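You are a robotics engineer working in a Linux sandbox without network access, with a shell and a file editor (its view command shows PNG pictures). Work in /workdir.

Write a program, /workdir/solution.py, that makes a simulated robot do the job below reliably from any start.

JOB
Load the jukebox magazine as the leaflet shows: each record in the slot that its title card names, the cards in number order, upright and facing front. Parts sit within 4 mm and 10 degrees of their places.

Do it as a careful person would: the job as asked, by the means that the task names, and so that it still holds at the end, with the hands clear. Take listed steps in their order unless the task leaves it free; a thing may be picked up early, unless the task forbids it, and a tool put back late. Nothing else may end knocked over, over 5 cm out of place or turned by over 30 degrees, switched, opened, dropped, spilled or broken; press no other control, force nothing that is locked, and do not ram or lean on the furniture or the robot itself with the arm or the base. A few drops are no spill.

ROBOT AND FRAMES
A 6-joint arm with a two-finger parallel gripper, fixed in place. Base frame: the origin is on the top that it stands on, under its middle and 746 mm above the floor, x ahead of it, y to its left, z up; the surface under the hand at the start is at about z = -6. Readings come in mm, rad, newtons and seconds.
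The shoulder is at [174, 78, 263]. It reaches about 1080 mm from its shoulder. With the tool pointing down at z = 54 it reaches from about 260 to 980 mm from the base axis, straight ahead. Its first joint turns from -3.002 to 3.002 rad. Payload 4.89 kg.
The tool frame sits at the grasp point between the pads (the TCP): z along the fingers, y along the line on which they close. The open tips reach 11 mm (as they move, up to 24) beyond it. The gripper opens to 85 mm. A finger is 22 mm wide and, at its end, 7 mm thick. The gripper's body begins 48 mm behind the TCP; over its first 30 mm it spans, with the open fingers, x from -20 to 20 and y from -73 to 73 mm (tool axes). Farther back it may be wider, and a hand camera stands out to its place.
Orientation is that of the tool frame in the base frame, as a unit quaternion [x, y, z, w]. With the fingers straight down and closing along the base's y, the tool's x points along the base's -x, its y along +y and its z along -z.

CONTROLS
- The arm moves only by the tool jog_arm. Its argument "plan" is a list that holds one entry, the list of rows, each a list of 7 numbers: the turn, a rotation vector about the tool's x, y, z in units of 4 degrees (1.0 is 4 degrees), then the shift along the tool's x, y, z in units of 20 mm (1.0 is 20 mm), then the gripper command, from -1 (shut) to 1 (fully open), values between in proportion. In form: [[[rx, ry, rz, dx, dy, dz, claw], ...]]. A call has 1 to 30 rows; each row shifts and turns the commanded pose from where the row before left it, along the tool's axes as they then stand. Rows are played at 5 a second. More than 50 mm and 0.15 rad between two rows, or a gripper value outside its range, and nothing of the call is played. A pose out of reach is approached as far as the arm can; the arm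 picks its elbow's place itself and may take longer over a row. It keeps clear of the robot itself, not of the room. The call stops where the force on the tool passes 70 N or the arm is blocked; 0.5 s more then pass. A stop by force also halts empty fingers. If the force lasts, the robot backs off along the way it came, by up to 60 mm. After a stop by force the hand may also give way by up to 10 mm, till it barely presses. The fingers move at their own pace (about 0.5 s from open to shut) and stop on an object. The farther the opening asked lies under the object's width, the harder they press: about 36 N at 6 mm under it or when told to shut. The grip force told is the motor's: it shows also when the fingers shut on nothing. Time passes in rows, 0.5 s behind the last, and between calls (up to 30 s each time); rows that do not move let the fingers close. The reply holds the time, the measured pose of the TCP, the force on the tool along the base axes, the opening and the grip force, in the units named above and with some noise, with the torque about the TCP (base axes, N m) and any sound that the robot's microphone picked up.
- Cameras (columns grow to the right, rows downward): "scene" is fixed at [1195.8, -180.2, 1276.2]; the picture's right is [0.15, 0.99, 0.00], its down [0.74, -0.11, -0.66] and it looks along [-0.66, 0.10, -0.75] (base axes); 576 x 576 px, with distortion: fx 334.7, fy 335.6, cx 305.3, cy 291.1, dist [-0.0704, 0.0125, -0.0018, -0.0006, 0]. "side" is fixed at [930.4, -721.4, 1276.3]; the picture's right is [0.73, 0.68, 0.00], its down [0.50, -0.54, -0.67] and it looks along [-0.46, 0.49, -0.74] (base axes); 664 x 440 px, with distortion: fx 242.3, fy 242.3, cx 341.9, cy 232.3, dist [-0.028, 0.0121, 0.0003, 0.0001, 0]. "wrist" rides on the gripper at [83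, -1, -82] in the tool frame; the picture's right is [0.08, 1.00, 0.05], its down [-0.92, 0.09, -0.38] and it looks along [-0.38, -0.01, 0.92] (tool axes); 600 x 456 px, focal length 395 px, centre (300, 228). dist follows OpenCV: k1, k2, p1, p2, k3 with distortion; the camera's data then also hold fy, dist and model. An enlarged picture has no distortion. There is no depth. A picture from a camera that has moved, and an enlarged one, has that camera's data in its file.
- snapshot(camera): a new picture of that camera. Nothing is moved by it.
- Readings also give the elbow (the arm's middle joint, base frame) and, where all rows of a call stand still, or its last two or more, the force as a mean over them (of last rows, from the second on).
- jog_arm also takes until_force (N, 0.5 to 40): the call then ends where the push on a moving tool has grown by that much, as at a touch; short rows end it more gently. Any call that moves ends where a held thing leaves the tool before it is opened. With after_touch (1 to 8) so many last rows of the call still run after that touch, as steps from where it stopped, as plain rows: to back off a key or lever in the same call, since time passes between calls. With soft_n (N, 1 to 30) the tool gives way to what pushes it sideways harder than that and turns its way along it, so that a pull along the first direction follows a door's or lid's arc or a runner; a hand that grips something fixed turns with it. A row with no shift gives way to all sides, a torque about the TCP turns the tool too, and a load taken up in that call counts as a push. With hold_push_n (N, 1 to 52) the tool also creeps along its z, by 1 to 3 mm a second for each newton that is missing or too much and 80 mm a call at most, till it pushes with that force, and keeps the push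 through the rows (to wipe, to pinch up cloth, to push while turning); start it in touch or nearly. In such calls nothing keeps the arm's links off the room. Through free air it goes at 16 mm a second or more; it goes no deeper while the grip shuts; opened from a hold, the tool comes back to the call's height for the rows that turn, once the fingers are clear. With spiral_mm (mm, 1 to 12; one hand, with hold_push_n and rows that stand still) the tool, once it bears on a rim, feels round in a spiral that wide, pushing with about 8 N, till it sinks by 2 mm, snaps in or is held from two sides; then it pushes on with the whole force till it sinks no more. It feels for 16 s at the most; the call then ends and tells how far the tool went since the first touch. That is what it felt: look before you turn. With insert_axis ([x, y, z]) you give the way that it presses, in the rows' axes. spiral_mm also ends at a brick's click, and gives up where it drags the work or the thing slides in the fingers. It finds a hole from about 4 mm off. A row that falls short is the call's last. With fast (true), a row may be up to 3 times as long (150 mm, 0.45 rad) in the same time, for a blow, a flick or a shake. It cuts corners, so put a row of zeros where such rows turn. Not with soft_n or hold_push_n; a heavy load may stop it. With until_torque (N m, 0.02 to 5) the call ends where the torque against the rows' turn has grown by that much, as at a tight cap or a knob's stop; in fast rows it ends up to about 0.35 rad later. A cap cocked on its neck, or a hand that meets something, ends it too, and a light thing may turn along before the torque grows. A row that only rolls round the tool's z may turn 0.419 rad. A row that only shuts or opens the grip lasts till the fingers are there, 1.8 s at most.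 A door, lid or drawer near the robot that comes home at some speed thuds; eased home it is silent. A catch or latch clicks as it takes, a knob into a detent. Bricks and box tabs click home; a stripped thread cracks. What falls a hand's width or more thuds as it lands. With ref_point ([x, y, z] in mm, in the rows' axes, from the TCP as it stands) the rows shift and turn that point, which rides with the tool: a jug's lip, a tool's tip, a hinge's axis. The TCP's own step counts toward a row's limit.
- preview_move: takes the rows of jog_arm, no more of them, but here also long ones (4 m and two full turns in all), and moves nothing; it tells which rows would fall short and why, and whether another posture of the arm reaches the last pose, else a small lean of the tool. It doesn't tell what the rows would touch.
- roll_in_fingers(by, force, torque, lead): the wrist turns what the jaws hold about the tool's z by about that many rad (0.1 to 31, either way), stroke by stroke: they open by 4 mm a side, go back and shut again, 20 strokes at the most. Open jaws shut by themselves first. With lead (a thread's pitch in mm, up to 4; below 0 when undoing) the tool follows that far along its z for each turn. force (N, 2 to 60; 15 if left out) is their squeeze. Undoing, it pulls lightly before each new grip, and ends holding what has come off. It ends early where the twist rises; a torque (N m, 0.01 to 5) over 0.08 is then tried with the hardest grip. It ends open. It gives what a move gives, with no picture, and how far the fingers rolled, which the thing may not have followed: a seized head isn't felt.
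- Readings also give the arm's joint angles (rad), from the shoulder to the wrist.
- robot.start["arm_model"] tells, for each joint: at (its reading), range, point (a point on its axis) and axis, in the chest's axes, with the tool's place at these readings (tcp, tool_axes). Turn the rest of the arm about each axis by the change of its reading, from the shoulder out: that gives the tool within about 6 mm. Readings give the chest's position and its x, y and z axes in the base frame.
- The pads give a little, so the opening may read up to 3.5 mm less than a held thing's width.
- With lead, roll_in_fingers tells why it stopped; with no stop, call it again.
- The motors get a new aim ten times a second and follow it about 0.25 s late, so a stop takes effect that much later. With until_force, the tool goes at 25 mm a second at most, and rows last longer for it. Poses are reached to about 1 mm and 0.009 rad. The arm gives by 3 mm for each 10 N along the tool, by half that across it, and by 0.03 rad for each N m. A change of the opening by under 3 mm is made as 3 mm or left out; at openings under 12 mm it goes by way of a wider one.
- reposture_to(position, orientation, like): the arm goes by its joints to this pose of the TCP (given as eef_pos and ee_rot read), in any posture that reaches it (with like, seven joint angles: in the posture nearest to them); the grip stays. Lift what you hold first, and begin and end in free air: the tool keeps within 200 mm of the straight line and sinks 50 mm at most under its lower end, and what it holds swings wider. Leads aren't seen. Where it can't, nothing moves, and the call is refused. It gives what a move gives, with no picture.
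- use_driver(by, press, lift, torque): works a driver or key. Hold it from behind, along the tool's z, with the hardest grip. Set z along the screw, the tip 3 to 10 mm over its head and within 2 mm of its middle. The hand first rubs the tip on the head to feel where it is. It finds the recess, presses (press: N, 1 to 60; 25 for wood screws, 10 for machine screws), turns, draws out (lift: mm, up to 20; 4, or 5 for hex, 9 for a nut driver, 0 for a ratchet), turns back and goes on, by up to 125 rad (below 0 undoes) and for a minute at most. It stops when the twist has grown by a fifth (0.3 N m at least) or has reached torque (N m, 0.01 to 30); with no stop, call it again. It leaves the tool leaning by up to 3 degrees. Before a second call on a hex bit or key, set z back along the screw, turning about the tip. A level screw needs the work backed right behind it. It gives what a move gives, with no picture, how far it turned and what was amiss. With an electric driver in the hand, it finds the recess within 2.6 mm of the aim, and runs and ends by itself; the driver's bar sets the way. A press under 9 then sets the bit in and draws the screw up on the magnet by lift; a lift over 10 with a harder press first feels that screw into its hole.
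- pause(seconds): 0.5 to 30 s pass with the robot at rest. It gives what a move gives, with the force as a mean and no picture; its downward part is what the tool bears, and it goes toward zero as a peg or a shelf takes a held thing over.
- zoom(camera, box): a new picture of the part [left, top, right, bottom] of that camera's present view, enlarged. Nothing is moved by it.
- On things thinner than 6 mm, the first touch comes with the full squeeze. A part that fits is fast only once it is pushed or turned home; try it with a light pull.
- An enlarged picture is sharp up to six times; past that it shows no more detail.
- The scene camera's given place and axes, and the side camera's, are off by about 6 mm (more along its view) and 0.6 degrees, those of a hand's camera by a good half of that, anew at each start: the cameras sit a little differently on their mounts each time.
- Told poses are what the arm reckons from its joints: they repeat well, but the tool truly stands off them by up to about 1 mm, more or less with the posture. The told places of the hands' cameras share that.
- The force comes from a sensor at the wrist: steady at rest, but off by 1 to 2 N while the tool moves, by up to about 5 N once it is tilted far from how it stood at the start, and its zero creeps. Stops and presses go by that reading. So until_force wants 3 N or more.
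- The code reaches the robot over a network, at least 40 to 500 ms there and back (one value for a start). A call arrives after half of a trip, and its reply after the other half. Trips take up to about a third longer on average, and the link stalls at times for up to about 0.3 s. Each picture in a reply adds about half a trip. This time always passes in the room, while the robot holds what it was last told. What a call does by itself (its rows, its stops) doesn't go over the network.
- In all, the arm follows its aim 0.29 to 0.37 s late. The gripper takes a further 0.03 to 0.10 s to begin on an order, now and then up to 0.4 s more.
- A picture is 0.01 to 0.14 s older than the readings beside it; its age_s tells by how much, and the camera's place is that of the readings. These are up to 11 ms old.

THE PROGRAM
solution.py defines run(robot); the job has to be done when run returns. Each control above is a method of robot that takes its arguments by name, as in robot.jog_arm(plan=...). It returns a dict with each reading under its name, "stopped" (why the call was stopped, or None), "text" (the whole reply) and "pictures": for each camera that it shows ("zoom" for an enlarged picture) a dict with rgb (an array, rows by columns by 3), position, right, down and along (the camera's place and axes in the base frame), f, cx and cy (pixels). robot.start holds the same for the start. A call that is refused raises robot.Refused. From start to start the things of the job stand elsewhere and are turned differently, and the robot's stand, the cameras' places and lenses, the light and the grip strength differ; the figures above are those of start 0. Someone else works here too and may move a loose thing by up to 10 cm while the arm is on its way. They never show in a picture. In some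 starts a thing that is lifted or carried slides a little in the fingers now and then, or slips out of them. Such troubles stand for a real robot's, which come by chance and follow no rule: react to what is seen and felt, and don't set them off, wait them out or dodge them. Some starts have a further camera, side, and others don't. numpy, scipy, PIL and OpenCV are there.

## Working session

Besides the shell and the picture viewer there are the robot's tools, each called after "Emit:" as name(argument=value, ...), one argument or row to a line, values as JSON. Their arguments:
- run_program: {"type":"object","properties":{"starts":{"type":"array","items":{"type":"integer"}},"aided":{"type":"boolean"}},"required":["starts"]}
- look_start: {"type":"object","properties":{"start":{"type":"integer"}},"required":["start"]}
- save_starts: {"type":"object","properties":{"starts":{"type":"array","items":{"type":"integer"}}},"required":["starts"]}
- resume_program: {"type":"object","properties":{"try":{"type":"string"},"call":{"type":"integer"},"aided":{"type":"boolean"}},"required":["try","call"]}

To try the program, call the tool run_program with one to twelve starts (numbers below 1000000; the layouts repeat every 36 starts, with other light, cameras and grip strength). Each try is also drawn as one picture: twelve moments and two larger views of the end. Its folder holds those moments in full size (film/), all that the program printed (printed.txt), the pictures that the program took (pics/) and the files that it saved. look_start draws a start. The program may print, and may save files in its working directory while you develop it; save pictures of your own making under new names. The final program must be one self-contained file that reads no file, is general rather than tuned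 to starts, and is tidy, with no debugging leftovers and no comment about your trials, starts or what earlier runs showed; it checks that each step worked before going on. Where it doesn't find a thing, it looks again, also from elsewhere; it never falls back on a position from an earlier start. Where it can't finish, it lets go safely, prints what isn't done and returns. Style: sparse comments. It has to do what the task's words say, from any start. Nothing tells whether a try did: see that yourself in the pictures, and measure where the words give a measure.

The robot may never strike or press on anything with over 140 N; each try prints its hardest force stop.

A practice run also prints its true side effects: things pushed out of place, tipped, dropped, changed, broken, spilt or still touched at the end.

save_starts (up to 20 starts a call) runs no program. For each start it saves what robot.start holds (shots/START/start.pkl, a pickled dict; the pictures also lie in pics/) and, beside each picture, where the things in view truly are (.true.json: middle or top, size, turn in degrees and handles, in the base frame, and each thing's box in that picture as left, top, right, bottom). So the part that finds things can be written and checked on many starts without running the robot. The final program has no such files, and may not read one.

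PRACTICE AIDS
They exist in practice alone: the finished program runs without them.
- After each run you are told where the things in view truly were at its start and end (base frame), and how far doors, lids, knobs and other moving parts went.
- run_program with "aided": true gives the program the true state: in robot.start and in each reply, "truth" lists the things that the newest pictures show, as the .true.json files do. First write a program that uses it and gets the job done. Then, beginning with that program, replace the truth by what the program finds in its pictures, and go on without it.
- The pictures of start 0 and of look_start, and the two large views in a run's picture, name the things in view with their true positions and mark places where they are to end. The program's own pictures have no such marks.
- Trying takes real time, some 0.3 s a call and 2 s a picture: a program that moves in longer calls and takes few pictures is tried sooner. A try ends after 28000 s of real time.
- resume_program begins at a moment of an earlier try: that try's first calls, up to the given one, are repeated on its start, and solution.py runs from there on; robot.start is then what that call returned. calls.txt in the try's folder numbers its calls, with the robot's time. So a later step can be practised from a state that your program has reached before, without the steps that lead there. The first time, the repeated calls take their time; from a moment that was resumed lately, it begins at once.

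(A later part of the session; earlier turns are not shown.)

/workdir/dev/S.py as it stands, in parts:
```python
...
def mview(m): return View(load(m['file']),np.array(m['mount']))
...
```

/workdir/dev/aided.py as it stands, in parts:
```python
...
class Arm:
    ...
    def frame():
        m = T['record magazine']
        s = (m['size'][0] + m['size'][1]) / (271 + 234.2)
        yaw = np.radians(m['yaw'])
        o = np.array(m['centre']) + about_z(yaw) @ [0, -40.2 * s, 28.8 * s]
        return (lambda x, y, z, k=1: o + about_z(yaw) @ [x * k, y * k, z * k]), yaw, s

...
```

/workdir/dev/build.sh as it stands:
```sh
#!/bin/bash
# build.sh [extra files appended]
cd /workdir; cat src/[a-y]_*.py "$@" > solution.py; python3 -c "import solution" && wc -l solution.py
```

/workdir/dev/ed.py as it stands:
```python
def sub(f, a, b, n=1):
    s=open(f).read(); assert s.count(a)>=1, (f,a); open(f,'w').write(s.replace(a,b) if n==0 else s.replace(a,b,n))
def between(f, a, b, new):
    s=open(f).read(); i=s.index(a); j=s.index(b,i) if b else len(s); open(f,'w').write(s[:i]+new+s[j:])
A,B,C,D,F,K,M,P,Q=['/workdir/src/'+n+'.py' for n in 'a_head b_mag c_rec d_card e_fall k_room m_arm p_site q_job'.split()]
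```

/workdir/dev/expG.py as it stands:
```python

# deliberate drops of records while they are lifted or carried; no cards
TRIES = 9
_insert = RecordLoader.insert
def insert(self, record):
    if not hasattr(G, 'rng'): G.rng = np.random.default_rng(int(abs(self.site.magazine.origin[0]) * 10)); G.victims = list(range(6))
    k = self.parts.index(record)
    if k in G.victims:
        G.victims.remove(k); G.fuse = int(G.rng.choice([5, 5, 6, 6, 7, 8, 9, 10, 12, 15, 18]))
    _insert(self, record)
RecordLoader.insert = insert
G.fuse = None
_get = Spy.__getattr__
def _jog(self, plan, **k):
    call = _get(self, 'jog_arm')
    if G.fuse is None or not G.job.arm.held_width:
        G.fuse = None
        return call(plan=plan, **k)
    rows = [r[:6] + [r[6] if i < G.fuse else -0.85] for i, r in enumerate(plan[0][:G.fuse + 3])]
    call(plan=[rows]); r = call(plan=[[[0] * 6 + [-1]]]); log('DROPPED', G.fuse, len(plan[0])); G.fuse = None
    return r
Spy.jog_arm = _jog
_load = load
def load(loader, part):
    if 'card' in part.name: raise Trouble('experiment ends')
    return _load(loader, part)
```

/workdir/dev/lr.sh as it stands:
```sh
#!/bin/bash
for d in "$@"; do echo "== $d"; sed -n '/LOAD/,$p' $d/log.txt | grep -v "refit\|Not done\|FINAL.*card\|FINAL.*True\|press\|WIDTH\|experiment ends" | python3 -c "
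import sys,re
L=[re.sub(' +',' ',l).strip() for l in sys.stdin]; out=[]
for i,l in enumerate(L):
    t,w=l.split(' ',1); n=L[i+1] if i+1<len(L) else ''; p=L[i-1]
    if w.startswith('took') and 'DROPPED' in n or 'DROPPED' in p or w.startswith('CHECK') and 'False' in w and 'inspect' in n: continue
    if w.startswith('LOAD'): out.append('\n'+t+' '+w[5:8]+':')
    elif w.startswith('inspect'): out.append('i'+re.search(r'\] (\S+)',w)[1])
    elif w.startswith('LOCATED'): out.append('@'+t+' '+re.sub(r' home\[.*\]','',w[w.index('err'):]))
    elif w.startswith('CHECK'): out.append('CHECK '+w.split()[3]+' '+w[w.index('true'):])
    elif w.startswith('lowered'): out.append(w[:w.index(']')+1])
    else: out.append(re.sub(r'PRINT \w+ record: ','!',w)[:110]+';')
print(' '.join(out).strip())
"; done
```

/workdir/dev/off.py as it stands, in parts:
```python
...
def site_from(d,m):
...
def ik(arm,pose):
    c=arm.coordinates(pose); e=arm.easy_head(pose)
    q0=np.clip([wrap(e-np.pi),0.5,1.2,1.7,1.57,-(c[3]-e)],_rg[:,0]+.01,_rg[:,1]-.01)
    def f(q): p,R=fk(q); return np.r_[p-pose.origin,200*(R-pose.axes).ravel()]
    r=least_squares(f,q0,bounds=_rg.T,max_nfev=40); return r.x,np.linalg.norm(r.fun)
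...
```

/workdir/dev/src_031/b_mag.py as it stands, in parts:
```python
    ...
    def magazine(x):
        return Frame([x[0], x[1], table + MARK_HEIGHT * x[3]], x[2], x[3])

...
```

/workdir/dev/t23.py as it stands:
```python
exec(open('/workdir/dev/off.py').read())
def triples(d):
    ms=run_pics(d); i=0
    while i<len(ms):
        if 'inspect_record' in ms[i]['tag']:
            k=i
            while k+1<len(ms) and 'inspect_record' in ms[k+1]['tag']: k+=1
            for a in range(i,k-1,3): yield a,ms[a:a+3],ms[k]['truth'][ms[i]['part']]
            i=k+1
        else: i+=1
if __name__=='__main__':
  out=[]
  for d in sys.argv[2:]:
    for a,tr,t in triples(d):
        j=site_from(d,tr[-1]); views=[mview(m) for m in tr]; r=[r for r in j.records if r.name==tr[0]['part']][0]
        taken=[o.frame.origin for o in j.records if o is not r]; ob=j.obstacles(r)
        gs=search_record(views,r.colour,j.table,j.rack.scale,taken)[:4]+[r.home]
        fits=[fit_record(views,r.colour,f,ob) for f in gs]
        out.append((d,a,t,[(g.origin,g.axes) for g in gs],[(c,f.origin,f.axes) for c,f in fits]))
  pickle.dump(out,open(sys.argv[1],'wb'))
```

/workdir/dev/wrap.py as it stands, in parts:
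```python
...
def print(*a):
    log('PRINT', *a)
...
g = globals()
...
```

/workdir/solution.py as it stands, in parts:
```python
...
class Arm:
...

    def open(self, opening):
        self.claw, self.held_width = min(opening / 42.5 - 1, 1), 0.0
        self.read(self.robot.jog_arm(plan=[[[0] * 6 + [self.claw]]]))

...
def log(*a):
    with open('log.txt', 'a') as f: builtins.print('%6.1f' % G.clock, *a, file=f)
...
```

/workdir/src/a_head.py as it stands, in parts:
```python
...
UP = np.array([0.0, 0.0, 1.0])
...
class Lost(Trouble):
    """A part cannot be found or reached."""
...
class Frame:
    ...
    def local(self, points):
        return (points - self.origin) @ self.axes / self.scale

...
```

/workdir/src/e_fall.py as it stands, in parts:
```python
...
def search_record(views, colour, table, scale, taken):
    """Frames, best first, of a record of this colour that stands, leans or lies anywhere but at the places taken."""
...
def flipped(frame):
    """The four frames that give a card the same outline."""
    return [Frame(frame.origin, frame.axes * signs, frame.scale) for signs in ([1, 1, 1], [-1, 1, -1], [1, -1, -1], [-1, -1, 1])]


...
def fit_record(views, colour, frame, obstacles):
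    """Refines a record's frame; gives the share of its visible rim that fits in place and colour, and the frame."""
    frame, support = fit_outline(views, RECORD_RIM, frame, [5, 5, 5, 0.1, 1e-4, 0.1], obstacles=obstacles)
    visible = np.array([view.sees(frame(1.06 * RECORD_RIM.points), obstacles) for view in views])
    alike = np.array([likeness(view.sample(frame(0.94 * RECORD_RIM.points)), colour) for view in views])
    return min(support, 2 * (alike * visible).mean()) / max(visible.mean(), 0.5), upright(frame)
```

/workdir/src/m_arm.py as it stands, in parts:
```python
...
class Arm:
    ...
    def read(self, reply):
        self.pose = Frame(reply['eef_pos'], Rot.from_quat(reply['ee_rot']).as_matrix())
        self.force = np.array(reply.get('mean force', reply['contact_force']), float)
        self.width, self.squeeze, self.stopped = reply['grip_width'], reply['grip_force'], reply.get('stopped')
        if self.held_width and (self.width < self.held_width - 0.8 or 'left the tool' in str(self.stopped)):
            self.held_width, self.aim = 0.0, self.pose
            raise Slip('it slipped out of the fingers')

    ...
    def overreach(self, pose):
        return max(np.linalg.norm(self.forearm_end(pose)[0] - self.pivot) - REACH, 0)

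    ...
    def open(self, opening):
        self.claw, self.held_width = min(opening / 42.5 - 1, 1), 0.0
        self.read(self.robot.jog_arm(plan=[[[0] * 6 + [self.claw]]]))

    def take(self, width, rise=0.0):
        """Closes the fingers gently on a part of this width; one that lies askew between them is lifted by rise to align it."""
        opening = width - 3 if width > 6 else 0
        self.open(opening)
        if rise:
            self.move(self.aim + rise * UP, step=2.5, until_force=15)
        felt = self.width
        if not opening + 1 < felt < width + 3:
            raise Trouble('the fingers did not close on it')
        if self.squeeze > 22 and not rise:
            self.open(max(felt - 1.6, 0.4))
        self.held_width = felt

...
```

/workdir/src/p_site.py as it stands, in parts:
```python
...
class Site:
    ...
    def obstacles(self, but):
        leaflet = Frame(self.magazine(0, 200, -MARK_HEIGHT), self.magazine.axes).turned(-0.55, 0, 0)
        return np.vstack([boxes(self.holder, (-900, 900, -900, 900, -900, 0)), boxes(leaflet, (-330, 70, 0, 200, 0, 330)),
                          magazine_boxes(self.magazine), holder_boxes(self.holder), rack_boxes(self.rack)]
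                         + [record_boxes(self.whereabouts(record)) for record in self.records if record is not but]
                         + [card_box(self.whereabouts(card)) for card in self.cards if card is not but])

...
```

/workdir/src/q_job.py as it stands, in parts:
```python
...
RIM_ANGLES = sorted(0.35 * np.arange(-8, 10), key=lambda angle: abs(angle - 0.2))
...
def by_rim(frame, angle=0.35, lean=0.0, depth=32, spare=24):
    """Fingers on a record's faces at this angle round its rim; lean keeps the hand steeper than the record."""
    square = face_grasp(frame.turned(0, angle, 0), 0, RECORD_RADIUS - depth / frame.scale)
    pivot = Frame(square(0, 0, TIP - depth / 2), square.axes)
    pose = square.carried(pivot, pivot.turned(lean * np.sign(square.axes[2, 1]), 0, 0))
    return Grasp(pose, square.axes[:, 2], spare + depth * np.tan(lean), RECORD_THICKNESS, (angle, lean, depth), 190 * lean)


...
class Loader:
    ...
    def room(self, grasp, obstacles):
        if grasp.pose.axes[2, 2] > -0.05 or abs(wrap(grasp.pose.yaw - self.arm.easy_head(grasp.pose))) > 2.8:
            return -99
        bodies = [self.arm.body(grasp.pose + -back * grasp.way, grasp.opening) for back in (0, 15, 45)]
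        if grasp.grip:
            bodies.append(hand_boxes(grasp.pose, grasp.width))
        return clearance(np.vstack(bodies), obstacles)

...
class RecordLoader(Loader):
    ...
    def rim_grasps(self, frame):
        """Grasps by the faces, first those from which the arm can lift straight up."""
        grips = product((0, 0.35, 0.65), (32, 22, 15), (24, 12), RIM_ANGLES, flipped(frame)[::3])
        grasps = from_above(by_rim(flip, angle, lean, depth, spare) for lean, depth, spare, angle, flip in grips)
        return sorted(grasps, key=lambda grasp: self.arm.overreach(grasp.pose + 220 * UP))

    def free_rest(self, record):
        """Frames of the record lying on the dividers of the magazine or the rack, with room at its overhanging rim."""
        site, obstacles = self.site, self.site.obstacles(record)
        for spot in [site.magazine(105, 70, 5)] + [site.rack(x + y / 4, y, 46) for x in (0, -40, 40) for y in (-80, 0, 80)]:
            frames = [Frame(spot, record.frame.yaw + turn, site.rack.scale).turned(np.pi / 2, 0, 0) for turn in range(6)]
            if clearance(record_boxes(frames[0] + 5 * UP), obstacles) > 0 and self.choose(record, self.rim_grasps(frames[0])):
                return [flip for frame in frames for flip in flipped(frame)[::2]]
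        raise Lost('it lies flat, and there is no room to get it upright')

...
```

Emit:
run_program(
  starts=[3,7,26,18],
  aided=true,
)

```text
start 3: the program ran to its end; ended at 722 s after 424 calls; force stops 0; side effects: jm record5 on the floor; jm record4 was dropped, not set down; jm record3 was dropped, not set down; jm record5 was dropped, not set down; jm record1 was dropped, not set down; picture: runs/042_start3/film.png
truly, at the start (base frame, mm): red record middle [278.0, -755.0, 103.0], turned 85.0 degrees; red title card middle [321.0, -268.0, 23.0], turned 85.0 degrees; yellow record middle [404.0, -798.0, 103.0], turned 85.0 degrees; yellow title card middle [448.0, -167.0, 23.0], turned 85.0 degrees; green record middle [194.0, -727.0, 103.0], turned 85.0 degrees; green title card middle [380.0, -273.0, 23.0], turned 85.0 degrees; blue record middle [320.0, -769.0, 103.0], turned 85.0 degrees; blue title card middle [330.0, -157.0, 23.0], turned 85.0 degrees; orange record middle [362.0, -784.0, 103.0], turned -95.0 degrees; orange title card middle [389.0, -162.0, 23.0], turned 85.0 degrees; purple record middle [236.0, -741.0, 103.0], turned -95.0 degrees; purple title card middle [439.0, -278.0, 23.0], turned 85.0 degrees; record magazine middle [327.0, -493.0, 28.0], turned 80.0 degrees
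truly, at the end (base frame, mm): red record middle [258.0, -596.0, 103.0], turned -13.0 degrees; red title card middle [321.0, -268.0, 23.0], turned 85.0 degrees; yellow record middle [267.0, -546.0, 103.0], turned -11.0 degrees; yellow title card middle [448.0, -167.0, 23.0], turned 85.0 degrees; green record middle [272.0, -520.0, 103.0], turned -11.0 degrees; green title card middle [380.0, -273.0, 23.0], turned 85.0 degrees; blue record middle [281.0, -469.0, 103.0], turned 169.0 degrees; blue title card middle [330.0, -157.0, 23.0], turned 85.0 degrees; orange record middle [290.0, -424.0, 103.0], turned 172.0 degrees; orange title card middle [389.0, -162.0, 23.0], turned 85.0 degrees; purple record middle [89.0, -1678.0, -745.0], turned -104.0 degrees; purple title card middle [439.0, -278.0, 23.0], turned 85.0 degrees

start 7: the program ran to its end; ended at 623 s after 326 calls; force stops 0; side effects: none; picture: runs/042_start7/film.png
truly, at the start (base frame, mm): red record middle [782.0, -378.0, 100.0], turned 133.0 degrees; red title card middle [450.0, -13.0, 26.0], turned 133.0 degrees; yellow record middle [891.0, -317.0, 100.0], turned 133.0 degrees; yellow title card middle [460.0, 138.0, 26.0], turned 133.0 degrees; green record middle [711.0, -417.0, 100.0], turned 133.0 degrees; green title card middle [491.0, 25.0, 26.0], turned 133.0 degrees; blue record middle [819.0, -357.0, 100.0], turned 133.0 degrees; blue title card middle [380.0, 63.0, 26.0], turned 133.0 degrees; orange record middle [747.0, -397.0, 100.0], turned 133.0 degrees; orange title card middle [420.0, 101.0, 26.0], turned 133.0 degrees; purple record middle [855.0, -337.0, 100.0], turned 133.0 degrees; purple title card middle [531.0, 62.0, 26.0], turned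 133.0 degrees; magazine leaflet middle [359.0, -322.0, 131.0], turned 126.0 degrees; record magazine middle [613.0, -158.0, 31.0], turned 119.0 degrees
truly, at the end (base frame, mm): red record middle [759.0, -712.0, 0.0], turned -167.0 degrees; red title card middle [450.0, -13.0, 26.0], turned 133.0 degrees; yellow record middle [838.0, -313.0, 91.0], turned 132.0 degrees; yellow title card middle [460.0, 138.0, 26.0], turned 133.0 degrees; green record middle [590.0, -211.0, 100.0], turned 29.0 degrees; green title card middle [491.0, 25.0, 26.0], turned 133.0 degrees; blue record middle [567.0, -170.0, 100.0], turned 29.0 degrees; blue title card middle [380.0, 63.0, 26.0], turned 133.0 degrees; orange record middle [544.0, -127.0, 100.0], turned -150.0 degrees; orange title card middle [420.0, 101.0, 26.0], turned 133.0 degrees; purple record middle [852.0, -340.0, 100.0], turned 133.0 degrees; purple title card middle [531.0, 62.0, 26.0], turned 133.0 degrees; record magazine middle [613.0, -158.0, 31.0], turned 119.0 degrees

start 26: the program ran to its end; ended at 945 s after 510 calls; force stops 0; side effects: jm record0 on the floor; jm record1 on the floor; picture: runs/042_start26/film.png
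truly, at the start (base frame, mm): red record middle [688.0, -459.0, 93.0], turned 129.0 degrees; red title card middle [380.0, -68.0, 23.0], turned 129.0 degrees; yellow record middle [792.0, -410.0, 93.0], turned 129.0 degrees; yellow title card middle [399.0, 72.0, 23.0], turned 129.0 degrees; green record middle [618.0, -491.0, 93.0], turned 129.0 degrees; green title card middle [420.0, -36.0, 23.0], turned 129.0 degrees; blue record middle [722.0, -443.0, 93.0], turned 129.0 degrees; blue title card middle [319.0, 7.0, 23.0], turned 129.0 degrees; orange record middle [653.0, -475.0, 93.0], turned 129.0 degrees; orange title card middle [359.0, 39.0, 23.0], turned 129.0 degrees; purple record middle [757.0, -426.0, 93.0], turned 129.0 degrees; purple title card middle [460.0, -4.0, 23.0], turned 129.0 degrees; magazine leaflet middle [292.0, -355.0, 131.0], turned 135.0 degrees; record magazine middle [540.0, -239.0, 28.0], turned 124.0 degrees
truly, at the end (base frame, mm):

start 18: the program ran to its end; ended at 1413 s after 761 calls; force stops 0; side effects: jm record2 on the floor; picture: runs/042_start18/film.png
truly, at the start (base frame, mm): red record middle [775.0, -243.0, 91.0], turned 140.0 degrees; red title card middle [400.0, 79.0, 18.0], turned 140.0 degrees; yellow record middle [873.0, -172.0, 91.0], turned 140.0 degrees; yellow title card middle [391.0, 226.0, 18.0], turned 140.0 degrees; green record middle [710.0, -291.0, 91.0], turned 140.0 degrees; green title card middle [434.0, 120.0, 18.0], turned 140.0 degrees; blue record middle [808.0, -220.0, 91.0], turned 140.0 degrees; blue title card middle [322.0, 144.0, 18.0], turned 140.0 degrees; orange record middle [742.0, -268.0, 91.0], turned 140.0 degrees; orange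 title card middle [357.0, 185.0, 18.0], turned 140.0 degrees; purple record middle [840.0, -197.0, 91.0], turned 140.0 degrees; purple title card middle [469.0, 161.0, 18.0], turned 140.0 degrees; record magazine middle [595.0, -48.0, 23.0], turned 114.0 degrees
truly, at the end (base frame, mm): red record middle [597.0, -162.0, 91.0], turned -156.0 degrees; red title card middle [400.0, 79.0, 18.0], turned 140.0 degrees; yellow record middle [578.0, -119.0, 90.0], turned -158.0 degrees; yellow title card middle [391.0, 226.0, 18.0], turned 140.0 degrees; green record middle [1363.0, -953.0, -747.0], turned 66.0 degrees; green title card middle [434.0, 119.0, 18.0], turned 140.0 degrees; blue record middle [725.0, -217.0, 71.0], turned 128.0 degrees; blue title card middle [322.0, 144.0, 18.0], turned 140.0 degrees; orange record middle [531.0, -13.0, 90.0], turned -156.0 degrees; orange title card middle [357.0, 185.0, 18.0], turned 140.0 degrees; purple record middle [512.0, 30.0, 90.0], turned 24.0 degrees; purple title card middle [469.0, 162.0, 18.0], turned 140.0 degrees; record magazine middle [595.0, -48.0, 23.0], turned 114.0 degrees
```

```bash
cd /workdir && dev/lr.sh runs/042_* | sed -E 's/took ([0-9.]+) [0-9.]+ \[[^]]*\] [0-9.]+ \[[^]]*\] inhand \[[^]]*\]/took \1/g; s/chose None None None None/None/g; s/lowered True \[[^]]*\] //g; s/err \[[^]]*\] //g'
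```

```text
== runs/042_start18
68.9 red: DROPPED 5 26; i0.90 i0.96 @126.0 at [-158.3 -17.5 54.5] tilt 100 yaw 110 chose (0, 228) [-2.3 19.7 11.2] 24 [ 0.3 0. 32. ]; took 2.1 tilt 101; CHECK True true [ 1.8 -0. 0.2] tilt 90 yaw 163 
175.5 yel: DROPPED 18 26; i0.35 i0.35 i0.97 i0.99 @263.8 at [ 24.5 -76.7 -28.3] tilt 21 yaw -124 None; chose (21, 216) [213.2 0. -52.8] 48 [ 2.1 0.7 32. ]; chose (2, 18) [115.5 -13.7 -16.9] 79 None; took 69.6 tilt 21; chose (0, 13) [113.5 0.2 0.2] 82 None; i0.15 i0.94 i0.93 @354.1 at [104.8 70.1 4.4] tilt 0 yaw -124 chose (1, 216) [96.5 0. 52.7] 48 [ 0.3 0.7 32. ]; !the arm did not get there (out of reach); i0.17 i0.93 i0.95 @439.9 at [109.2 72.6 4.4] tilt 0 yaw -126 chose (0, 212) [205.9 0. -52.7] 48 [ 0.3 0.7 32. ]; !the arm did not get there (out of reach); i0.21 i0.86 i0.94 @533.1 at [110.3 69.9 4.4] tilt 0 yaw -126 chose (2, 208) [44.9 0. 52.6] 48 [ 0. 0.7 32. ]; !the arm did not get there (out of reach); i0.10 i0.82 i0.94 @615.8 at [119.4 70.4 4.4] tilt 0 yaw -123 chose (4, 208) [19.6 0.1 52.7] 48 [ 0.7 0.7 32. ]; !the arm did not get there (out of reach); i0.12 i0.89 i0.94 @698.0 at [126.6 63.9 4.4] tilt 14 yaw -125 chose (182, 192) [-38.2 13.3 50.4] 23 [ 1.4 0.7 15. ]; took 2.1 tilt 42; CHECK True true [ 0.6 -0.4 -0.8] tilt 90 yaw 88 
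758.5 gre: DROPPED 5 26; i0.00 i0.00 i0.00 i0.00 i0.00 i0.03 !it was not found again; 
875.0 blu: DROPPED 9 26; i0.92 i0.94 @935.0 at [-213.7 -18.8 23.9] tilt 64 yaw 16 None; chose (0, 216) [19. 0. 52.8] 48 [ 0.3 0.7 32. ]; None; !the fingers cannot get at it; 
941.7 ora: !the fingers did not close on it; i0.78 i0.84 @998.3 at [-267.5 -4. 40.2] tilt 87 yaw 26 chose (21, 168) [-0.1 0. -2.7] 24 [ 0. 0. 15.]; DROPPED 7 25; i0.72 i0.81 @1058.9 at [-440. -7.4 -54.9] tilt 177 yaw 65 None; chose (5, 216) [211.8 0. -52.8] 48 [ 0.7 0.7 32. ]; chose (4, 18) [11.8 -3. -1.7] 79 None; took 70.0 tilt 177; chose (0, 13) [11.5 0.1 0.5] 82 None; STOP load/load/put_away/set_down/glide/travel/_jog stopped in row 3: the held thing left the tool; the command; !it slipped out of the fingers; i0.74 i0.73 @1123.0 at [-440.9 -7. -54.9] tilt 177 yaw 65 None; chose (24, 216) [34.9 0. 52.8] 48 [ 2.4 0.7 32. ]; chose (0, 18) [-125.5 1.2 3.4] 79 None; took 69.6 tilt 177; chose (1, 13) [-125.5 -0.1 0.6] 82 None; i0.31 i0.40 i0.90 i0.92 @1231.3 at [104.5 66.9 4.4] tilt 180 yaw 66 chose (13, 216) [207.3 0.5 -52.7] 48 [ 1.4 0.7 32. ]; took 2.1 tilt 143; CHECK True true [-0.9 -0.1 -0.8] tilt 90 yaw 90 
1303.9 pur: DROPPED 6 26; i0.95 i0.97 @1360.2 at [-245.7 -112. 23.9] tilt 55 yaw 24 chose (5, 228) [ 11.2 -16.5 -35.8] 24 [-0.3 0. 32. ]; took 2.1 tilt 56; CHECK True true [-0.8 -0.1 -0.8] tilt 90 yaw -90 FINAL green record False true [-1127.6 -391.1 -856.8] tilt 0 yaw -48; FINAL blue record False true [-223.8 -97.6 -20.2] tilt 59 yaw 14;
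== runs/042_start26
79.7 red: DROPPED 18 22; i0.33 i0.21 i0.22 i0.14 i0.15 i0.19 i0.25 i0.18 !it was not found again; 
234.5 yel: DROPPED 5 22; i0.04 i0.03 i0.17 i0.03 i0.23 i0.18 !it was not found again; 
357.8 gre: DROPPED 12 22; i0.85 i0.92 @421.2 at [-269.2 123.4 41.1] tilt 90 yaw 5 None; chose (153, 216) [204.8 0. -52.8] 35 [ 1. 0.7 15. ]; chose (16, 18) [-95.5 0.1 10.4] 76 None; !the fingers did not close on it; i0.85 i0.93 @487.3 at [-269.2 123.4 41.1] tilt 90 yaw 5 None; chose (164, 216) [25.7 0. 52.8] 35 [ 2.1 0.7 15. ]; chose (0, 16) [-134.2 6.7 8.1] 76 None; took 67.3 tilt 90; chose (1, 13) [-135. 0. -0.6] 79 None; i0.03 i0.78 i0.83 @579.6 at [-269.2 123.4 41.1] tilt 90 yaw 5 chose (144, 216) [29. 0.2 52.3] 35 [ 0.3 0.7 15. ]; took 1.9 tilt 90; CHECK True true [-233.2 37.6 0.1] tilt 90 yaw 5 
641.5 blu: DROPPED 18 22; i0.01 i0.68 i0.95 @718.0 at [-289.6 2.7 41.1] tilt 90 yaw 5 None; None; !it lies flat, and there is no room to get it upright; 
724.5 ora: DROPPED 5 22; i0.88 i0.95 @784.0 at [-276.2 82.8 41.1] tilt 90 yaw 5 chose (0, 180) [-0.3 20.1 0.6] 24 [ 0.3 0. 32. ]; took 1.9 tilt 90; CHECK True true [-336.2 -3.1 0.1] tilt 90 yaw 5 
832.4 pur: DROPPED 15 22; i0.84 i1.00 @891.0 at [-295.7 -38.5 41.1] tilt 90 yaw 5 chose (58, 228) [ 14.8 -31.1 -44.3] 12 [-0.7 0. 15. ]; took 1.9 tilt 90; CHECK True true [-403.6 -124.4 0.1] tilt 90 yaw 5 FINAL red record False true [ -405.4 -1581.9 -804.1] tilt 88 yaw -87; FINAL yellow record False true [-242.6 -164.9 0.1] tilt 90 yaw 5; FINAL blue record False true [-301.6 -83.3 0.1] tilt 90 yaw 5;
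== runs/042_start3
66.8 red: DROPPED 5 24; i0.90 i0.87 @118.3 at [-193.4 28.5 62.7] tilt 102 yaw 17 chose (0, 228) [ 4.3 19.6 12.6] 24 [ 0.3 0. 32. ]; took 1.9 tilt 102; CHECK True true [ 0.3 -0.6 0.4] tilt 90 yaw -90 
164.6 yel: DROPPED 12 24; i0.85 i0.86 @216.8 at [-175.9 -34.4 47.9] tilt 92 yaw 39 chose (0, 180) [31.9 20. 2.4] 24 [ 0.3 0. 32. ]; took 1.9 tilt 92; CHECK True true [ 0.4 -0.1 0.4] tilt 90 yaw -90 
263.8 gre: DROPPED 5 24; i0.84 i0.90 @315.3 at [-236.1 125.3 41.4] tilt 87 yaw 6 chose (0, 180) [-1.2 20. -2.9] 24 [ 0.3 0. 32. ]; took 1.9 tilt 87; CHECK True true [ 0.1 -0.4 0.4] tilt 90 yaw -90 
361.2 blu: DROPPED 15 24; i0.90 i0.84 @413.8 at [-158.1 21.9 48.8] tilt 76 yaw -21 chose (1, 228) [152.4 19.4 15.1] 24 [ 0.3 0. 32. ]; took 1.9 tilt 76; CHECK True true [-1.7 -0.2 0.4] tilt 90 yaw 91 
468.5 ora: DROPPED 12 24; i0.25 i0.37 i0.76 i0.79 @550.0 at [ 8.1 -113.3 -37.6] tilt 166 yaw 71 chose (162, 192) [-85.6 14. -50.3] 23 [ 1.4 0.7 15. ]; took 1.9 tilt 138; CHECK True true [-3.4 0. 0.4] tilt 88 yaw 93 
606.5 pur: DROPPED 8 24; i0.00 i0.16 i0.00 i0.09 i0.00 i0.15 !it was not found again; FINAL purple record False true [-1230.4 -31.7 -787.2] tilt 180 yaw 177;
== runs/042_start7
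78.5 red: DROPPED 5 24; i0.88 i1.07 @138.5 at [-556. 179.5 -59.3] tilt 0 yaw 74 None; chose (181, 216) [213.2 0. -52.8] 23 [ 0.3 0.7 15. ]; None; !the fingers cannot get at it; 
145.2 yel: DROPPED 9 24; i0.92 i1.00 @207.2 at [-244.4 -82.2 31.7] tilt 84 yaw 13 None; chose (101, 216) [199.8 0. -52.8] 41 [ 2.8 0.7 22. ]; None; !the fingers cannot get at it; 
213.9 gre: DROPPED 18 24; i0.58 i0.93 @275.0 at [ -7.9 -113.1 -38.3] tilt 14 yaw -57 chose (162, 192) [-95.1 14.1 -50.3] 23 [ 1.4 0.7 15. ]; took 2.0 tilt 42; CHECK True true [ 0.7 0.1 -0.3] tilt 90 yaw -90 
337.7 blu: DROPPED 8 24; i0.84 i0.88 @397.2 at [-273.4 -45.6 40.7] tilt 92 yaw 14 chose (8, 180) [ 0.4 20. 1.5] 24 [ 0.3 0. 22. ]; took 2.0 tilt 91; CHECK True true [-0.3 0.5 -0.3] tilt 90 yaw -90 
448.8 ora: DROPPED 8 24; i0.96 i0.97 @508.7 at [-213. 66.2 20.7] tilt 59 yaw -56 chose (6, 228) [ 10. -17.2 -32. ] 24 [-0.3 0. 32. ]; took 2.0 tilt 59; CHECK True true [ 0.5 -0.1 -0.3] tilt 90 yaw 91 
562.2 pur: !it is no longer where it was; i0.71 i0.82 @610.3 at [-274.9 -81.3 40.7] tilt 87 yaw 14 None; None; None; None; !it lies flat, and there is no room to get it upright; FINAL red record False true [-447.9 94. -100.3] tilt 0 yaw 74; FINAL yellow record False true [-184.4 -167.9 -9.3] tilt 84 yaw 13; FINAL purple record False true [-382.9 -167.1 -0.3] tilt 87 yaw 14;
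```

```bash
cd /workdir && export OMP_NUM_THREADS=1 && awk '$2>354 && $2<392' runs/042_start18/calls.txt | tr '\n' ';'; echo; grep -n "did not get there" runs/042_start18/log.txt | head -1
cat > dev/t28.py <<'E'
exec(open('/workdir/dev/t23.py').read().split("if __name__")[0])
for d,name in [('runs/042_start7','yellow record'),('runs/042_start7','purple record'),('runs/042_start18','blue record'),('runs/042_start26','blue record'),('runs/038_start21','green record')]:
    a,tr,t=[x for x in triples(d) if x[1][0]['part']==name][1]
    j=site_from(d,tr[-1]); views=[mview(m) for m in tr]; r=[r for r in j.records if r.name==name][0]
    j.arm.reaches=lambda *s:all(ik(j.arm,p)[1]<1 for p in s)
    taken=[o.frame.origin for o in j.records if o is not r]; ob=j.obstacles(r)
    c,f=max([fit_record(views,r.colour,g,ob) for g in search_record(views,r.colour,j.table,j.rack.scale,taken)[:4]+[r.home]],key=lambda x:x[0])
    r.frame=f; L=RecordLoader(j)
    gs=[by_rim(fl,an,le,de,sp) for le,de,sp,an,fl in product((0,.35,.65),(32,22,15,10),(24,12),RIM_ANGLES,flipped(f)[::3])]
    gs=[g for g in gs if g.pose.axes[2,2]<-0.1]
    R=[(round(L.room(g,ob)),round(np.degrees(np.arccos(-g.pose.axes[2,2]))),np.round(g.grip,2).tolist(),round(g.opening),round(j.arm.overreach(g.pose+-45*g.way))) for g in gs]
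    print(d[5:],name,'%.2f'%c,j.magazine.local(f.origin),'tilt %.0f'%np.degrees(np.arccos(f.axes[2,1])),sorted(R,key=lambda x:(-min(x[0],2),x[1]))[:5])
    cv2.imwrite(f'/tmp/q_{d[5:8]}{d[14:]}{name[:3]}.png',cv2.resize(bgr(views[1]),(400,304)))
cv2.imwrite('/tmp/t28.png',np.hstack([cv2.imread(f) for f in sorted(glob.glob('/tmp/q_*.png'))[:4]]))
E
python3 dev/t28.py
```

```text
196 354.1 s pause;197 354.3 s zoom;198 360.9 s jog_arm;199 361.9 s preview_move;200 363.2 s jog_arm;201 367.9 s jog_arm;202 369.1 s pause;203 369.3 s zoom;204 371.9 s jog_arm;205 374.5 s jog_arm;206 376.0 s jog_arm;207 382.8 s jog_arm;208 384.0 s jog_arm;209 386.1 s jog_arm;210 387.7 s jog_arm;211 389.4 s jog_arm;
59: 382.8 PRINT yellow record: the arm did not get there (out of reach)
042_start7 yellow record 1.00 [-244.66  -82.03   33.36] tilt 84 [(4, 41, [0.7, 0.0, 10.0], 24, 0), (4, 41, [-0.7, 0.0, 10.0], 24, 0), (4, 41, [0.7, 0.0, 10.0], 12, 0), (4, 41, [-0.7, 0.0, 10.0], 12, 0), (2, 41, [0.7, 0.35, 10.0], 28, 0)]
042_start7 purple record 0.45 [-274.36  -84.51   42.35] tilt 92 [(5, 20, [-0.35, 0.0, 10.0], 24, 93), (5, 20, [-0.35, 0.0, 10.0], 12, 93), (5, 26, [-0.35, 0.35, 10.0], 28, 127), (5, 26, [-0.35, 0.35, 10.0], 16, 127), (3, 39, [0.35, 0.65, 10.0], 32, 150)]
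042_start18 blue record 0.94 [-213.7   -18.38   24.04] tilt 116 [(2, 36, [-0.7, 0.65, 10.0], 32, 0), (2, 36, [-0.7, 0.65, 10.0], 20, 0), (1, 37, [-0.7, 0.35, 10.0], 28, 0), (1, 37, [-0.7, 0.35, 10.0], 16, 0), (-2, 19, [0.35, 0.35, 10.0], 28, 0)]
042_start26 blue record 0.68 [  73.01 -191.1   -61.61] tilt 1 [(-19, 53, [1.4, 0.65, 10.0], 20, 0), (-19, 53, [-1.4, 0.65, 10.0], 20, 0), (-19, 53, [2.1, 0.65, 10.0], 20, 31), (-19, 53, [-1.75, 0.65, 10.0], 20, 0), (-19, 53, [-2.1, 0.65, 10.0], 20, 0)]
038_start21 green record 0.90 [-135.77   25.2    28.3 ] tilt 69 [(5, 19, [0.35, 0.35, 10.0], 28, 0), (5, 19, [-0.35, 0.35, 10.0], 28, 0), (5, 19, [0.35, 0.35, 10.0], 16, 0), (5, 19, [-0.35, 0.35, 10.0], 16, 0), (4, 24, [0.35, 0.65, 10.0], 32, 0)]
```

View /tmp/t28.png

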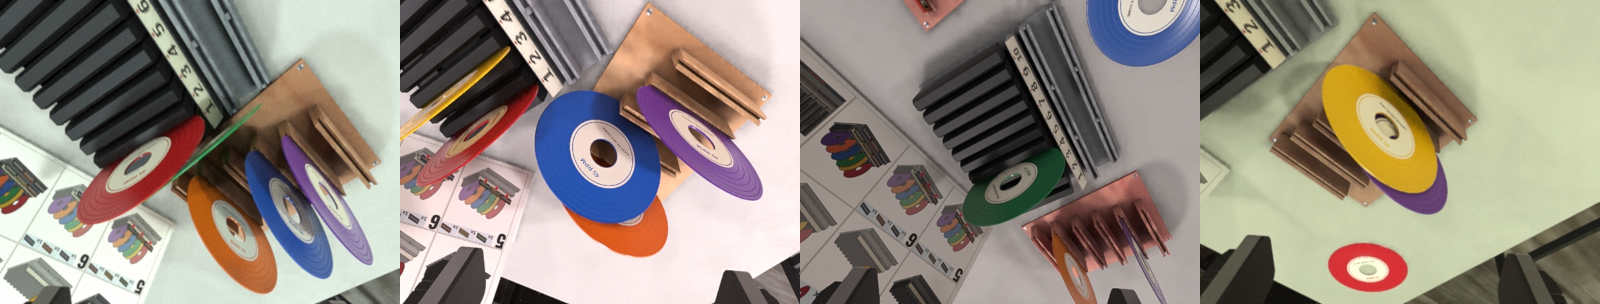

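```bash
cd /workdir && export OMP_NUM_THREADS=1 && python3 - <<'E'
exec(open('dev/ed.py').read())
sub(M,"rise * UP, step=2.5,","rise * UP, step=5,")
sub(M,"if not opening + 1 < felt < width + 3:","if not opening + 1 < felt < min(width + 3, 1.85 * width):")
sub(Q,"(32, 22, 15), (24, 12)","(32, 22, 15, 10), (24, 12)")
sub(Q,"raise Lost('it lies flat, and there is no room to get it upright')","raise Lost('there is no room to get it upright')")
E
dev/build.sh dev/wrap.py dev/expG.py
```

```text
1730 solution.py
```

Emit:
run_program(
  starts=[7,18,12],
  aided=true,
)

```text
start 7: the program ran to its end; ended at 1111 s after 582 calls; force stops 0; side effects: jm record3 on the floor; picture: runs/043_start7/film.png
truly, at the start (base frame, mm): red record middle [782.0, -378.0, 100.0], turned 133.0 degrees; red title card middle [450.0, -13.0, 26.0], turned 133.0 degrees; yellow record middle [891.0, -317.0, 100.0], turned 133.0 degrees; yellow title card middle [460.0, 138.0, 26.0], turned 133.0 degrees; green record middle [711.0, -417.0, 100.0], turned 133.0 degrees; green title card middle [491.0, 25.0, 26.0], turned 133.0 degrees; blue record middle [819.0, -357.0, 100.0], turned 133.0 degrees; blue title card middle [380.0, 63.0, 26.0], turned 133.0 degrees; orange record middle [747.0, -397.0, 100.0], turned 133.0 degrees; orange title card middle [420.0, 101.0, 26.0], turned 133.0 degrees; purple record middle [855.0, -337.0, 100.0], turned 133.0 degrees; purple title card middle [531.0, 62.0, 26.0], turned 133.0 degrees; magazine leaflet middle [359.0, -322.0, 131.0], turned 126.0 degrees; record magazine middle [613.0, -158.0, 31.0], turned 119.0 degrees
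truly, at the end (base frame, mm):

start 18: the program ran to its end; ended at 969 s after 533 calls; force stops 0; side effects: jm record2 on the floor; jm record4 was dropped, not set down; picture: runs/043_start18/film.png
truly, at the start (base frame, mm): red record middle [775.0, -243.0, 91.0], turned 140.0 degrees; red title card middle [400.0, 79.0, 18.0], turned 140.0 degrees; yellow record middle [873.0, -172.0, 91.0], turned 140.0 degrees; yellow title card middle [391.0, 226.0, 18.0], turned 140.0 degrees; green record middle [710.0, -291.0, 91.0], turned 140.0 degrees; green title card middle [434.0, 120.0, 18.0], turned 140.0 degrees; blue record middle [808.0, -220.0, 91.0], turned 140.0 degrees; blue title card middle [322.0, 144.0, 18.0], turned 140.0 degrees; orange record middle [742.0, -268.0, 91.0], turned 140.0 degrees; orange title card middle [357.0, 185.0, 18.0], turned 140.0 degrees; purple record middle [840.0, -197.0, 91.0], turned 140.0 degrees; purple title card middle [469.0, 161.0, 18.0], turned 140.0 degrees; record magazine middle [595.0, -48.0, 23.0], turned 114.0 degrees
truly, at the end (base frame, mm): red record middle [596.0, -160.0, 90.0], turned -136.0 degrees; red title card middle [400.0, 79.0, 18.0], turned 140.0 degrees; yellow record middle [577.0, -117.0, 90.0], turned -149.0 degrees; yellow title card middle [391.0, 226.0, 18.0], turned 140.0 degrees; green record middle [1517.0, -1050.0, -747.0], turned 102.0 degrees; green title card middle [434.0, 120.0, 18.0], turned 140.0 degrees; blue record middle [550.0, -57.0, 90.0], turned 23.0 degrees; blue title card middle [322.0, 144.0, 18.0], turned 140.0 degrees; orange record middle [680.0, -337.0, 22.0], turned 141.0 degrees; orange title card middle [357.0,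 185.0, 18.0], turned 140.0 degrees; purple record middle [512.0, 31.0, 90.0], turned 24.0 degrees; purple title card middle [469.0, 161.0, 18.0], turned 140.0 degrees; record magazine middle [595.0, -48.0, 23.0], turned 114.0 degrees

start 12: the program ran to its end; ended at 804 s after 498 calls; force stops 0; side effects: jm record3 on the floor; picture: runs/043_start12/film.png
truly, at the start (base frame, mm): red record middle [369.0, -750.0, 109.0], turned 94.0 degrees; red title card middle [337.0, -262.0, 29.0], turned 94.0 degrees; yellow record middle [281.0, -735.0, 109.0], turned -86.0 degrees; yellow title card middle [447.0, -143.0, 29.0], turned 94.0 degrees; green record middle [499.0, -773.0, 109.0], turned -86.0 degrees; green title card middle [396.0, -258.0, 29.0], turned 94.0 degrees; blue record middle [412.0, -758.0, 109.0], turned 94.0 degrees; blue title card middle [329.0, -151.0, 29.0], turned 94.0 degrees; orange record middle [324.0, -742.0, 109.0], turned 94.0 degrees; orange title card middle [388.0, -147.0, 29.0], turned 94.0 degrees; purple record middle [456.0, -766.0, 109.0], turned 94.0 degrees; purple title card middle [455.0, -254.0, 29.0], turned 94.0 degrees; record magazine middle [366.0, -477.0, 34.0], turned 93.0 degrees
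truly, at the end (base frame, mm): red record middle [324.0, -597.0, 108.0], turned 5.0 degrees; red title card middle [337.0, -262.0, 29.0], turned 94.0 degrees; yellow record middle [272.0, -792.0, 87.0], turned -81.0 degrees; yellow title card middle [447.0, -143.0, 29.0], turned 94.0 degrees; green record middle [320.0, -518.0, 108.0], turned 3.0 degrees; green title card middle [396.0, -258.0, 29.0], turned 94.0 degrees; blue record middle [599.0, -1743.0, -739.0], turned 132.0 degrees; blue title card middle [329.0, -151.0, 29.0], turned 94.0 degrees; orange record middle [314.0, -416.0, 108.0], turned 3.0 degrees; orange title card middle [388.0, -147.0, 29.0], turned 94.0 degrees; purple record middle [311.0, -365.0, 108.0], turned 3.0 degrees; purple title card middle [455.0, -254.0, 29.0], turned 94.0 degrees; record magazine middle [366.0, -477.0, 34.0], turned 93.0 degrees
```

```bash
cd /workdir && cat > dev/lq.sh <<'E'
#!/bin/bash
dev/lr.sh "$@" | sed -E 's/took ([0-9.]+) [0-9.]+ \[[^]]*\] [0-9.]+ \[[^]]*\] inhand \[[^]]*\]/took \1/g; s/chose None None None None/None/g; s/lowered True \[[^]]*\] //g; s/err \[[^]]*\] //g'
E
chmod +x dev/lq.sh; dev/lq.sh runs/043_*
```

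```text
== runs/043_start12
66.1 red: DROPPED 5 23; i0.96 i0.94 @120.2 at [-191.4 33.6 62.9] tilt 103 yaw 15 chose (0, 304) [ 5. 19.5 13.9] 24 [ 0.3 0. 32. ]; took 2.0 tilt 103; CHECK True true [ 0.4 -0.8 -0.5] tilt 90 yaw -90 
167.5 yel: DROPPED 12 23; i0.78 i0.96 @222.4 at [-289.4 99.4 32.2] tilt 81 yaw -176 None; chose (252, 288) [25.9 0. 52.8] 20 [ 0.3 0.7 10. ]; None; !the fingers cannot get at it; 
228.5 gre: DROPPED 5 23; i0.97 i0.97 @284.6 at [-125.2 -158.1 -50.6] tilt 174 yaw 61 None; chose (256, 288) [36.6 0. 52.8] 20 [ 0.7 0.7 10. ]; chose (3, 18) [16.4 -2. 5.4] 86 None; took 75.6 tilt 174; chose (1, 13) [16.4 -0.1 0.1] 88 None; i0.00 i0.82 i0.90 @373.4 at [104.9 67.2 4.3] tilt 180 yaw 56 chose (261, 288) [27.3 0.2 52.6] 20 [ 1. 0.7 10. ]; took 2.0 tilt 143; CHECK True true [ 0.2 -0.8 -0.5] tilt 90 yaw -90 
428.6 blu: DROPPED 8 23; i0.01 i0.09 i0.00 i0.02 i0.00 i0.18 !it was not found again; 
542.2 ora: !the fingers did not close on it; i0.83 i0.94 @596.7 at [-244.3 87.8 40.5] tilt 93 yaw 1 chose (12, 230) [ 2.5 40. 3.9] 24 [ 0.7 0. 22. ]; DROPPED 6 24; i0.87 i0.98 @654.4 at [-244.9 95.3 40.5] tilt 87 yaw 1 chose (12, 240) [-0.9 20. -3. ] 24 [ 0.3 0. 22. ]; took 2.0 tilt 87; CHECK True true [-0.7 -0.3 -0.5] tilt 90 yaw -90 
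701.5 pur: DROPPED 5 23; i0.97 i0.99 @755.7 at [-272.7 -24.4 40.5] tilt 87 yaw 1 chose (12, 240) [-1.1 20. -3. ] 12 [ 0.3 0. 22. ]; took 2.0 tilt 87; CHECK True true [-1.2 -0. -0.5] tilt 90 yaw -90 FINAL yellow record False true [-228. 57.3 -20. ] tilt 120 yaw -174; FINAL blue record False true [-1199.7 -199.4 -788.5] tilt 180 yaw 39;
== runs/043_start18
67.3 red: DROPPED 5 26; i0.84 i0.94 @123.7 at [-158.3 -17.5 54.5] tilt 100 yaw 128 chose (0, 272) [-2.7 19.7 10.8] 24 [ 0.3 0. 32. ]; took 2.1 tilt 100; CHECK True true [ 0.5 -0.5 -0.8] tilt 90 yaw 89 
173.2 yel: DROPPED 18 26; i0.12 i0.89 i0.95 @245.8 at [ 94.8 -99.8 -35.5] tilt 16 yaw -135 chose (85, 256) [-71.6 10.7 -39.8] 48 [ 0.7 0.7 32. ]; took 2.1 tilt 51; CHECK True true [ 0.5 -0.4 -0.8] tilt 90 yaw 90 
299.8 gre: DROPPED 5 26; i0.00 i0.05 i0.00 i0.18 i0.00 i0.03 !it was not found again; 
416.3 blu: DROPPED 9 26; i0.96 i0.99 @476.0 at [ -64.2 -126. -46.7] tilt 9 yaw -49 None; chose (8, 288) [24.6 0. 52.8] 48 [ 1. 0.7 32. ]; chose (2, 18) [-75.3 5.8 7. ] 79 None; took 69.6 tilt 9; chose (1, 13) [-75.8 0. 0.5] 82 None; i0.35 i0.91 @550.2 at [104.5 66.9 4.4] tilt 0 yaw -49 chose (4, 288) [214.8 0.5 -52.2] 48 [ 0.7 0.7 32. ]; took 2.1 tilt 38; CHECK True true [-1.9 0.2 -0.8] tilt 90 yaw -91 
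617.5 ora: DROPPED 7 26; i0.78 i0.94 @674.0 at [-305.6 79.4 -29.3] tilt 20 yaw 27 None; !there is no room to get it upright; 
680.6 pur: !it is no longer where it was; i0.97 i0.93 @724.0 at [-238.8 -129.7 41.2] tilt 92 yaw 26 chose (0, 230) [-0.6 0. 2.2] 24 [ 0. 0. 32.]; DROPPED 6 25; i0.90 i0.97 @785.0 at [-191.5 -205.2 -28.3] tilt 159 yaw 29 chose (168, 256) [ 16.4 -7.1 -32.8] 20 [-0.3 0.7 10. ]; !a finger came down on something; i0.90 i0.97 @842.5 at [-191.5 -205.2 -28.3] tilt 159 yaw 29 None; chose (17, 288) [37.5 0. 52.8] 48 [-2.4 0.7 32. ]; chose (7, 18) [-123.7 18.2 -10.9] 79 None; took 70.0 tilt 159; chose (0, 13) [-121.9 -0.1 0.1] 82 None; STOP load/load/put_away/set_down/glide/travel/_jog stopped in row 8: the held thing left the tool; the command; !it slipped out of the fingers; i0.97 i0.93 @908.7 at [-235. -151.5 -11.9] tilt 180 yaw 24 chose (6, 288) [48.3 -0.2 52.3] 48 [-0.3 0.7 32. ]; took 2.1 tilt 142; CHECK True true [ 0.1 -0.3 -0.8] tilt 90 yaw -90 FINAL green record False true [-1281.3 -497.2 -856.8] tilt 180 yaw -12; FINAL orange record False true [-365.6 -6.4 -70.3] tilt 20 yaw 27;
== runs/043_start7
78.5 red: DROPPED 10 24; i0.87 i0.86 @138.2 at [-171.6 83.1 19.7] tilt 66 yaw -31 chose (133, 304) [67.7 18.3 -4.8] 28 [ 0.3 0.3 10. ]; took 2.0 tilt 84; CHECK True true [ 0.5 -0.2 -0.3] tilt 90 yaw 89 
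196.8 yel: DROPPED 6 24; i0.11 i0.99 i0.93 @273.4 at [ 63.1 -75.5 -28.3] tilt 21 yaw 165 chose (172, 256) [-93. 21.2 -48.9] 35 [ 1.4 0.7 15. ]; took 2.0 tilt 45; CHECK True true [-0.4 0.2 -0.3] tilt 90 yaw 90 
330.8 gre: !it is no longer where it was; i0.90 i0.80 @379.9 at [-274.6 82.7 40.7] tilt 87 yaw 14 chose (0, 228) [-0.3 0. -2.3] 24 [ 0. 0. 32.]; DROPPED 5 24; i0.90 i0.81 @443.6 at [-274.6 82.7 40.7] tilt 87 yaw 14 chose (0, 240) [-1.1 20. -2.5] 24 [ 0.3 0. 32. ]; took 2.0 tilt 87; CHECK True true [-0.7 -0.3 -0.3] tilt 91 yaw -90 
494.6 blu: DROPPED 8 24; i0.00 i0.07 i0.00 i0.00 i0.00 i0.14 !it was not found again; 
619.3 ora: DROPPED 18 24; i0.26 i0.84 @683.2 at [-275.3 42. 40.7] tilt 87 yaw 14 None; chose (224, 288) [14.9 0. 52.8] 32 [ 1. 0.7 10. ]; chose (2, 18) [-85.3 2. 2.3] 80 None; took 71.2 tilt 87; chose (1, 13) [-85.5 -0.1 -0.4] 83 None; i0.16 i0.17 i0.18 i0.23 i0.21 i0.31 i1.00 @842.5 at [-275.3 42. 40.7] tilt 87 yaw 14 None; chose (4, 288) [88. 0. 52.8] 48 [ 0.7 0.7 32. ]; chose (0, 36) [27.8 17. -0.4] 77 None; took 67.7 tilt 87; chose (0, 13) [27.8 17.2 0.4] 80 None; i0.24 i0.96 i0.86 @933.8 at [-275.3 41.9 40.7] tilt 87 yaw 14 chose (269, 288) [34.8 0.6 52.9] 20 [ 1.8 0.7 10. ]; took 2.0 tilt 87; CHECK True true [-335.3 -43.9 -0.3] tilt 87 yaw 14 
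993.0 pur: DROPPED 5 24; i0.96 i0.90 @1053.1 at [-273.5 -85.7 40.7] tilt 90 yaw 14 chose (92, 240) [-0.7 20. 35.1] 20 [ 0.3 0.7 10. ]; took 2.0 tilt 90; CHECK True true [-381.6 -171.5 -0.3] tilt 90 yaw 14 FINAL blue record False true [-1171. -683.6 -836.6] tilt 177 yaw -10;
```

```bash
cd /workdir && export OMP_NUM_THREADS=1 && rm /tmp/q_*.png; sed -i "s/^for d,name in \[.*\]:$/for d,name in [('runs\/043_start12','yellow record'),('runs\/043_start18','orange record')]:/" dev/t28.py && python3 dev/t28.py
```

```text
043_start12 yellow record 0.96 [-289.85  100.47   32.41] tilt 81 [(5, 22, [-0.35, 0.0, 10.0], 24, 92), (4, 22, [-0.35, 0.0, 10.0], 12, 92), (2, 22, [-0.35, 0.35, 10.0], 28, 73), (2, 22, [-0.35, 0.35, 10.0], 16, 73), (3, 34, [-0.35, 0.65, 10.0], 32, 52)]
043_start18 orange record 0.94 [-306.07   79.36  -29.82] tilt 21 [(2, 45, [1.05, 0.65, 15.0], 35, 113), (2, 45, [-1.05, 0.65, 15.0], 35, 113), (2, 45, [1.05, 0.65, 15.0], 23, 113), (2, 45, [-1.05, 0.65, 15.0], 23, 113), (3, 45, [1.05, 0.65, 10.0], 32, 117)]
```

```bash
cd /workdir && export OMP_NUM_THREADS=1 && dev/build.sh && rm -rf dev/src_044 && cp -r src dev/src_044 && python3 - <<'E'
import ast,re,collections
s=open('solution.py').read(); t=ast.parse(s)
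names=collections.Counter(re.findall(r'[A-Za-z_]\w*',re.sub(r'""".*?"""|#[^\n]*','',s,flags=re.S)))
for n in ast.walk(t):
    if isinstance(n,(ast.FunctionDef,ast.ClassDef)) and names[n.name]<2 and not n.name.startswith('__'): print('unused',n.name)
    if isinstance(n,(ast.Import,ast.ImportFrom)):
        for a in n.names:
            if names[a.asname or a.name]<2: print('unused import',a.name)
    if isinstance(n,ast.FunctionDef):
        st={x.id for x in ast.walk(n) if isinstance(x,ast.Name) and isinstance(x.ctx,ast.Store)}|{a.arg for a in n.args.args}
        ld={x.id for x in ast.walk(n) if isinstance(x,ast.Name) and isinstance(x.ctx,ast.Load)}
        if st-ld-{'_','self'}: print('unused local',n.name,st-ld-{'_','self'})
for n in t.body:
    if isinstance(n,ast.Assign):
        for x in n.targets:
            if names[x.id]<2: print('unused const',x.id)
import builtins,symtable
top={x.get_name() for x in symtable.symtable(s,'s','exec').get_symbols()}
def walk(tb):
    for x in tb.get_symbols():
        if x.is_global() and x.get_name() not in top and not hasattr(builtins,x.get_name()): print('undefined',x.get_name())
    for c in tb.get_children(): walk(c)
walk(symtable.symtable(s,'s','exec'))
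print('longest',max(map(len,s.split('\n'))), [w for w in ('truth','open(','pickle','log(','DROPPED') if re.search(r'(?<![.\w])'+re.escape(w),s.replace('def open(',''))])
E
grep -n "#" solution.py
```

```text
1591 solution.py
unused run
longest 131 []
132:# The magazine's frame lies amid the ten red marks of its number strip: x from slot 1 to 10, y to the back.
656:# The holder's frame lies on the table amid its slots, which are listed from the front.
670:TIP = 24.0  # how far the shut fingers reach beyond the TCP
671:REACH = 812.0  # from the shoulder to the first wrist joint
672:WRIST = (0, 0, -242)  # where the axes of the last two joints meet
1153:# A way to take a part: the tool's pose, the way it comes in, the opening before and after, for a grasp
1154:# by the faces its grip (place along the rim, lean, depth), and the rise that aligns the part with the pads.
1529:                # On its way out the front finger tips the card against the pocket's back wall.
```

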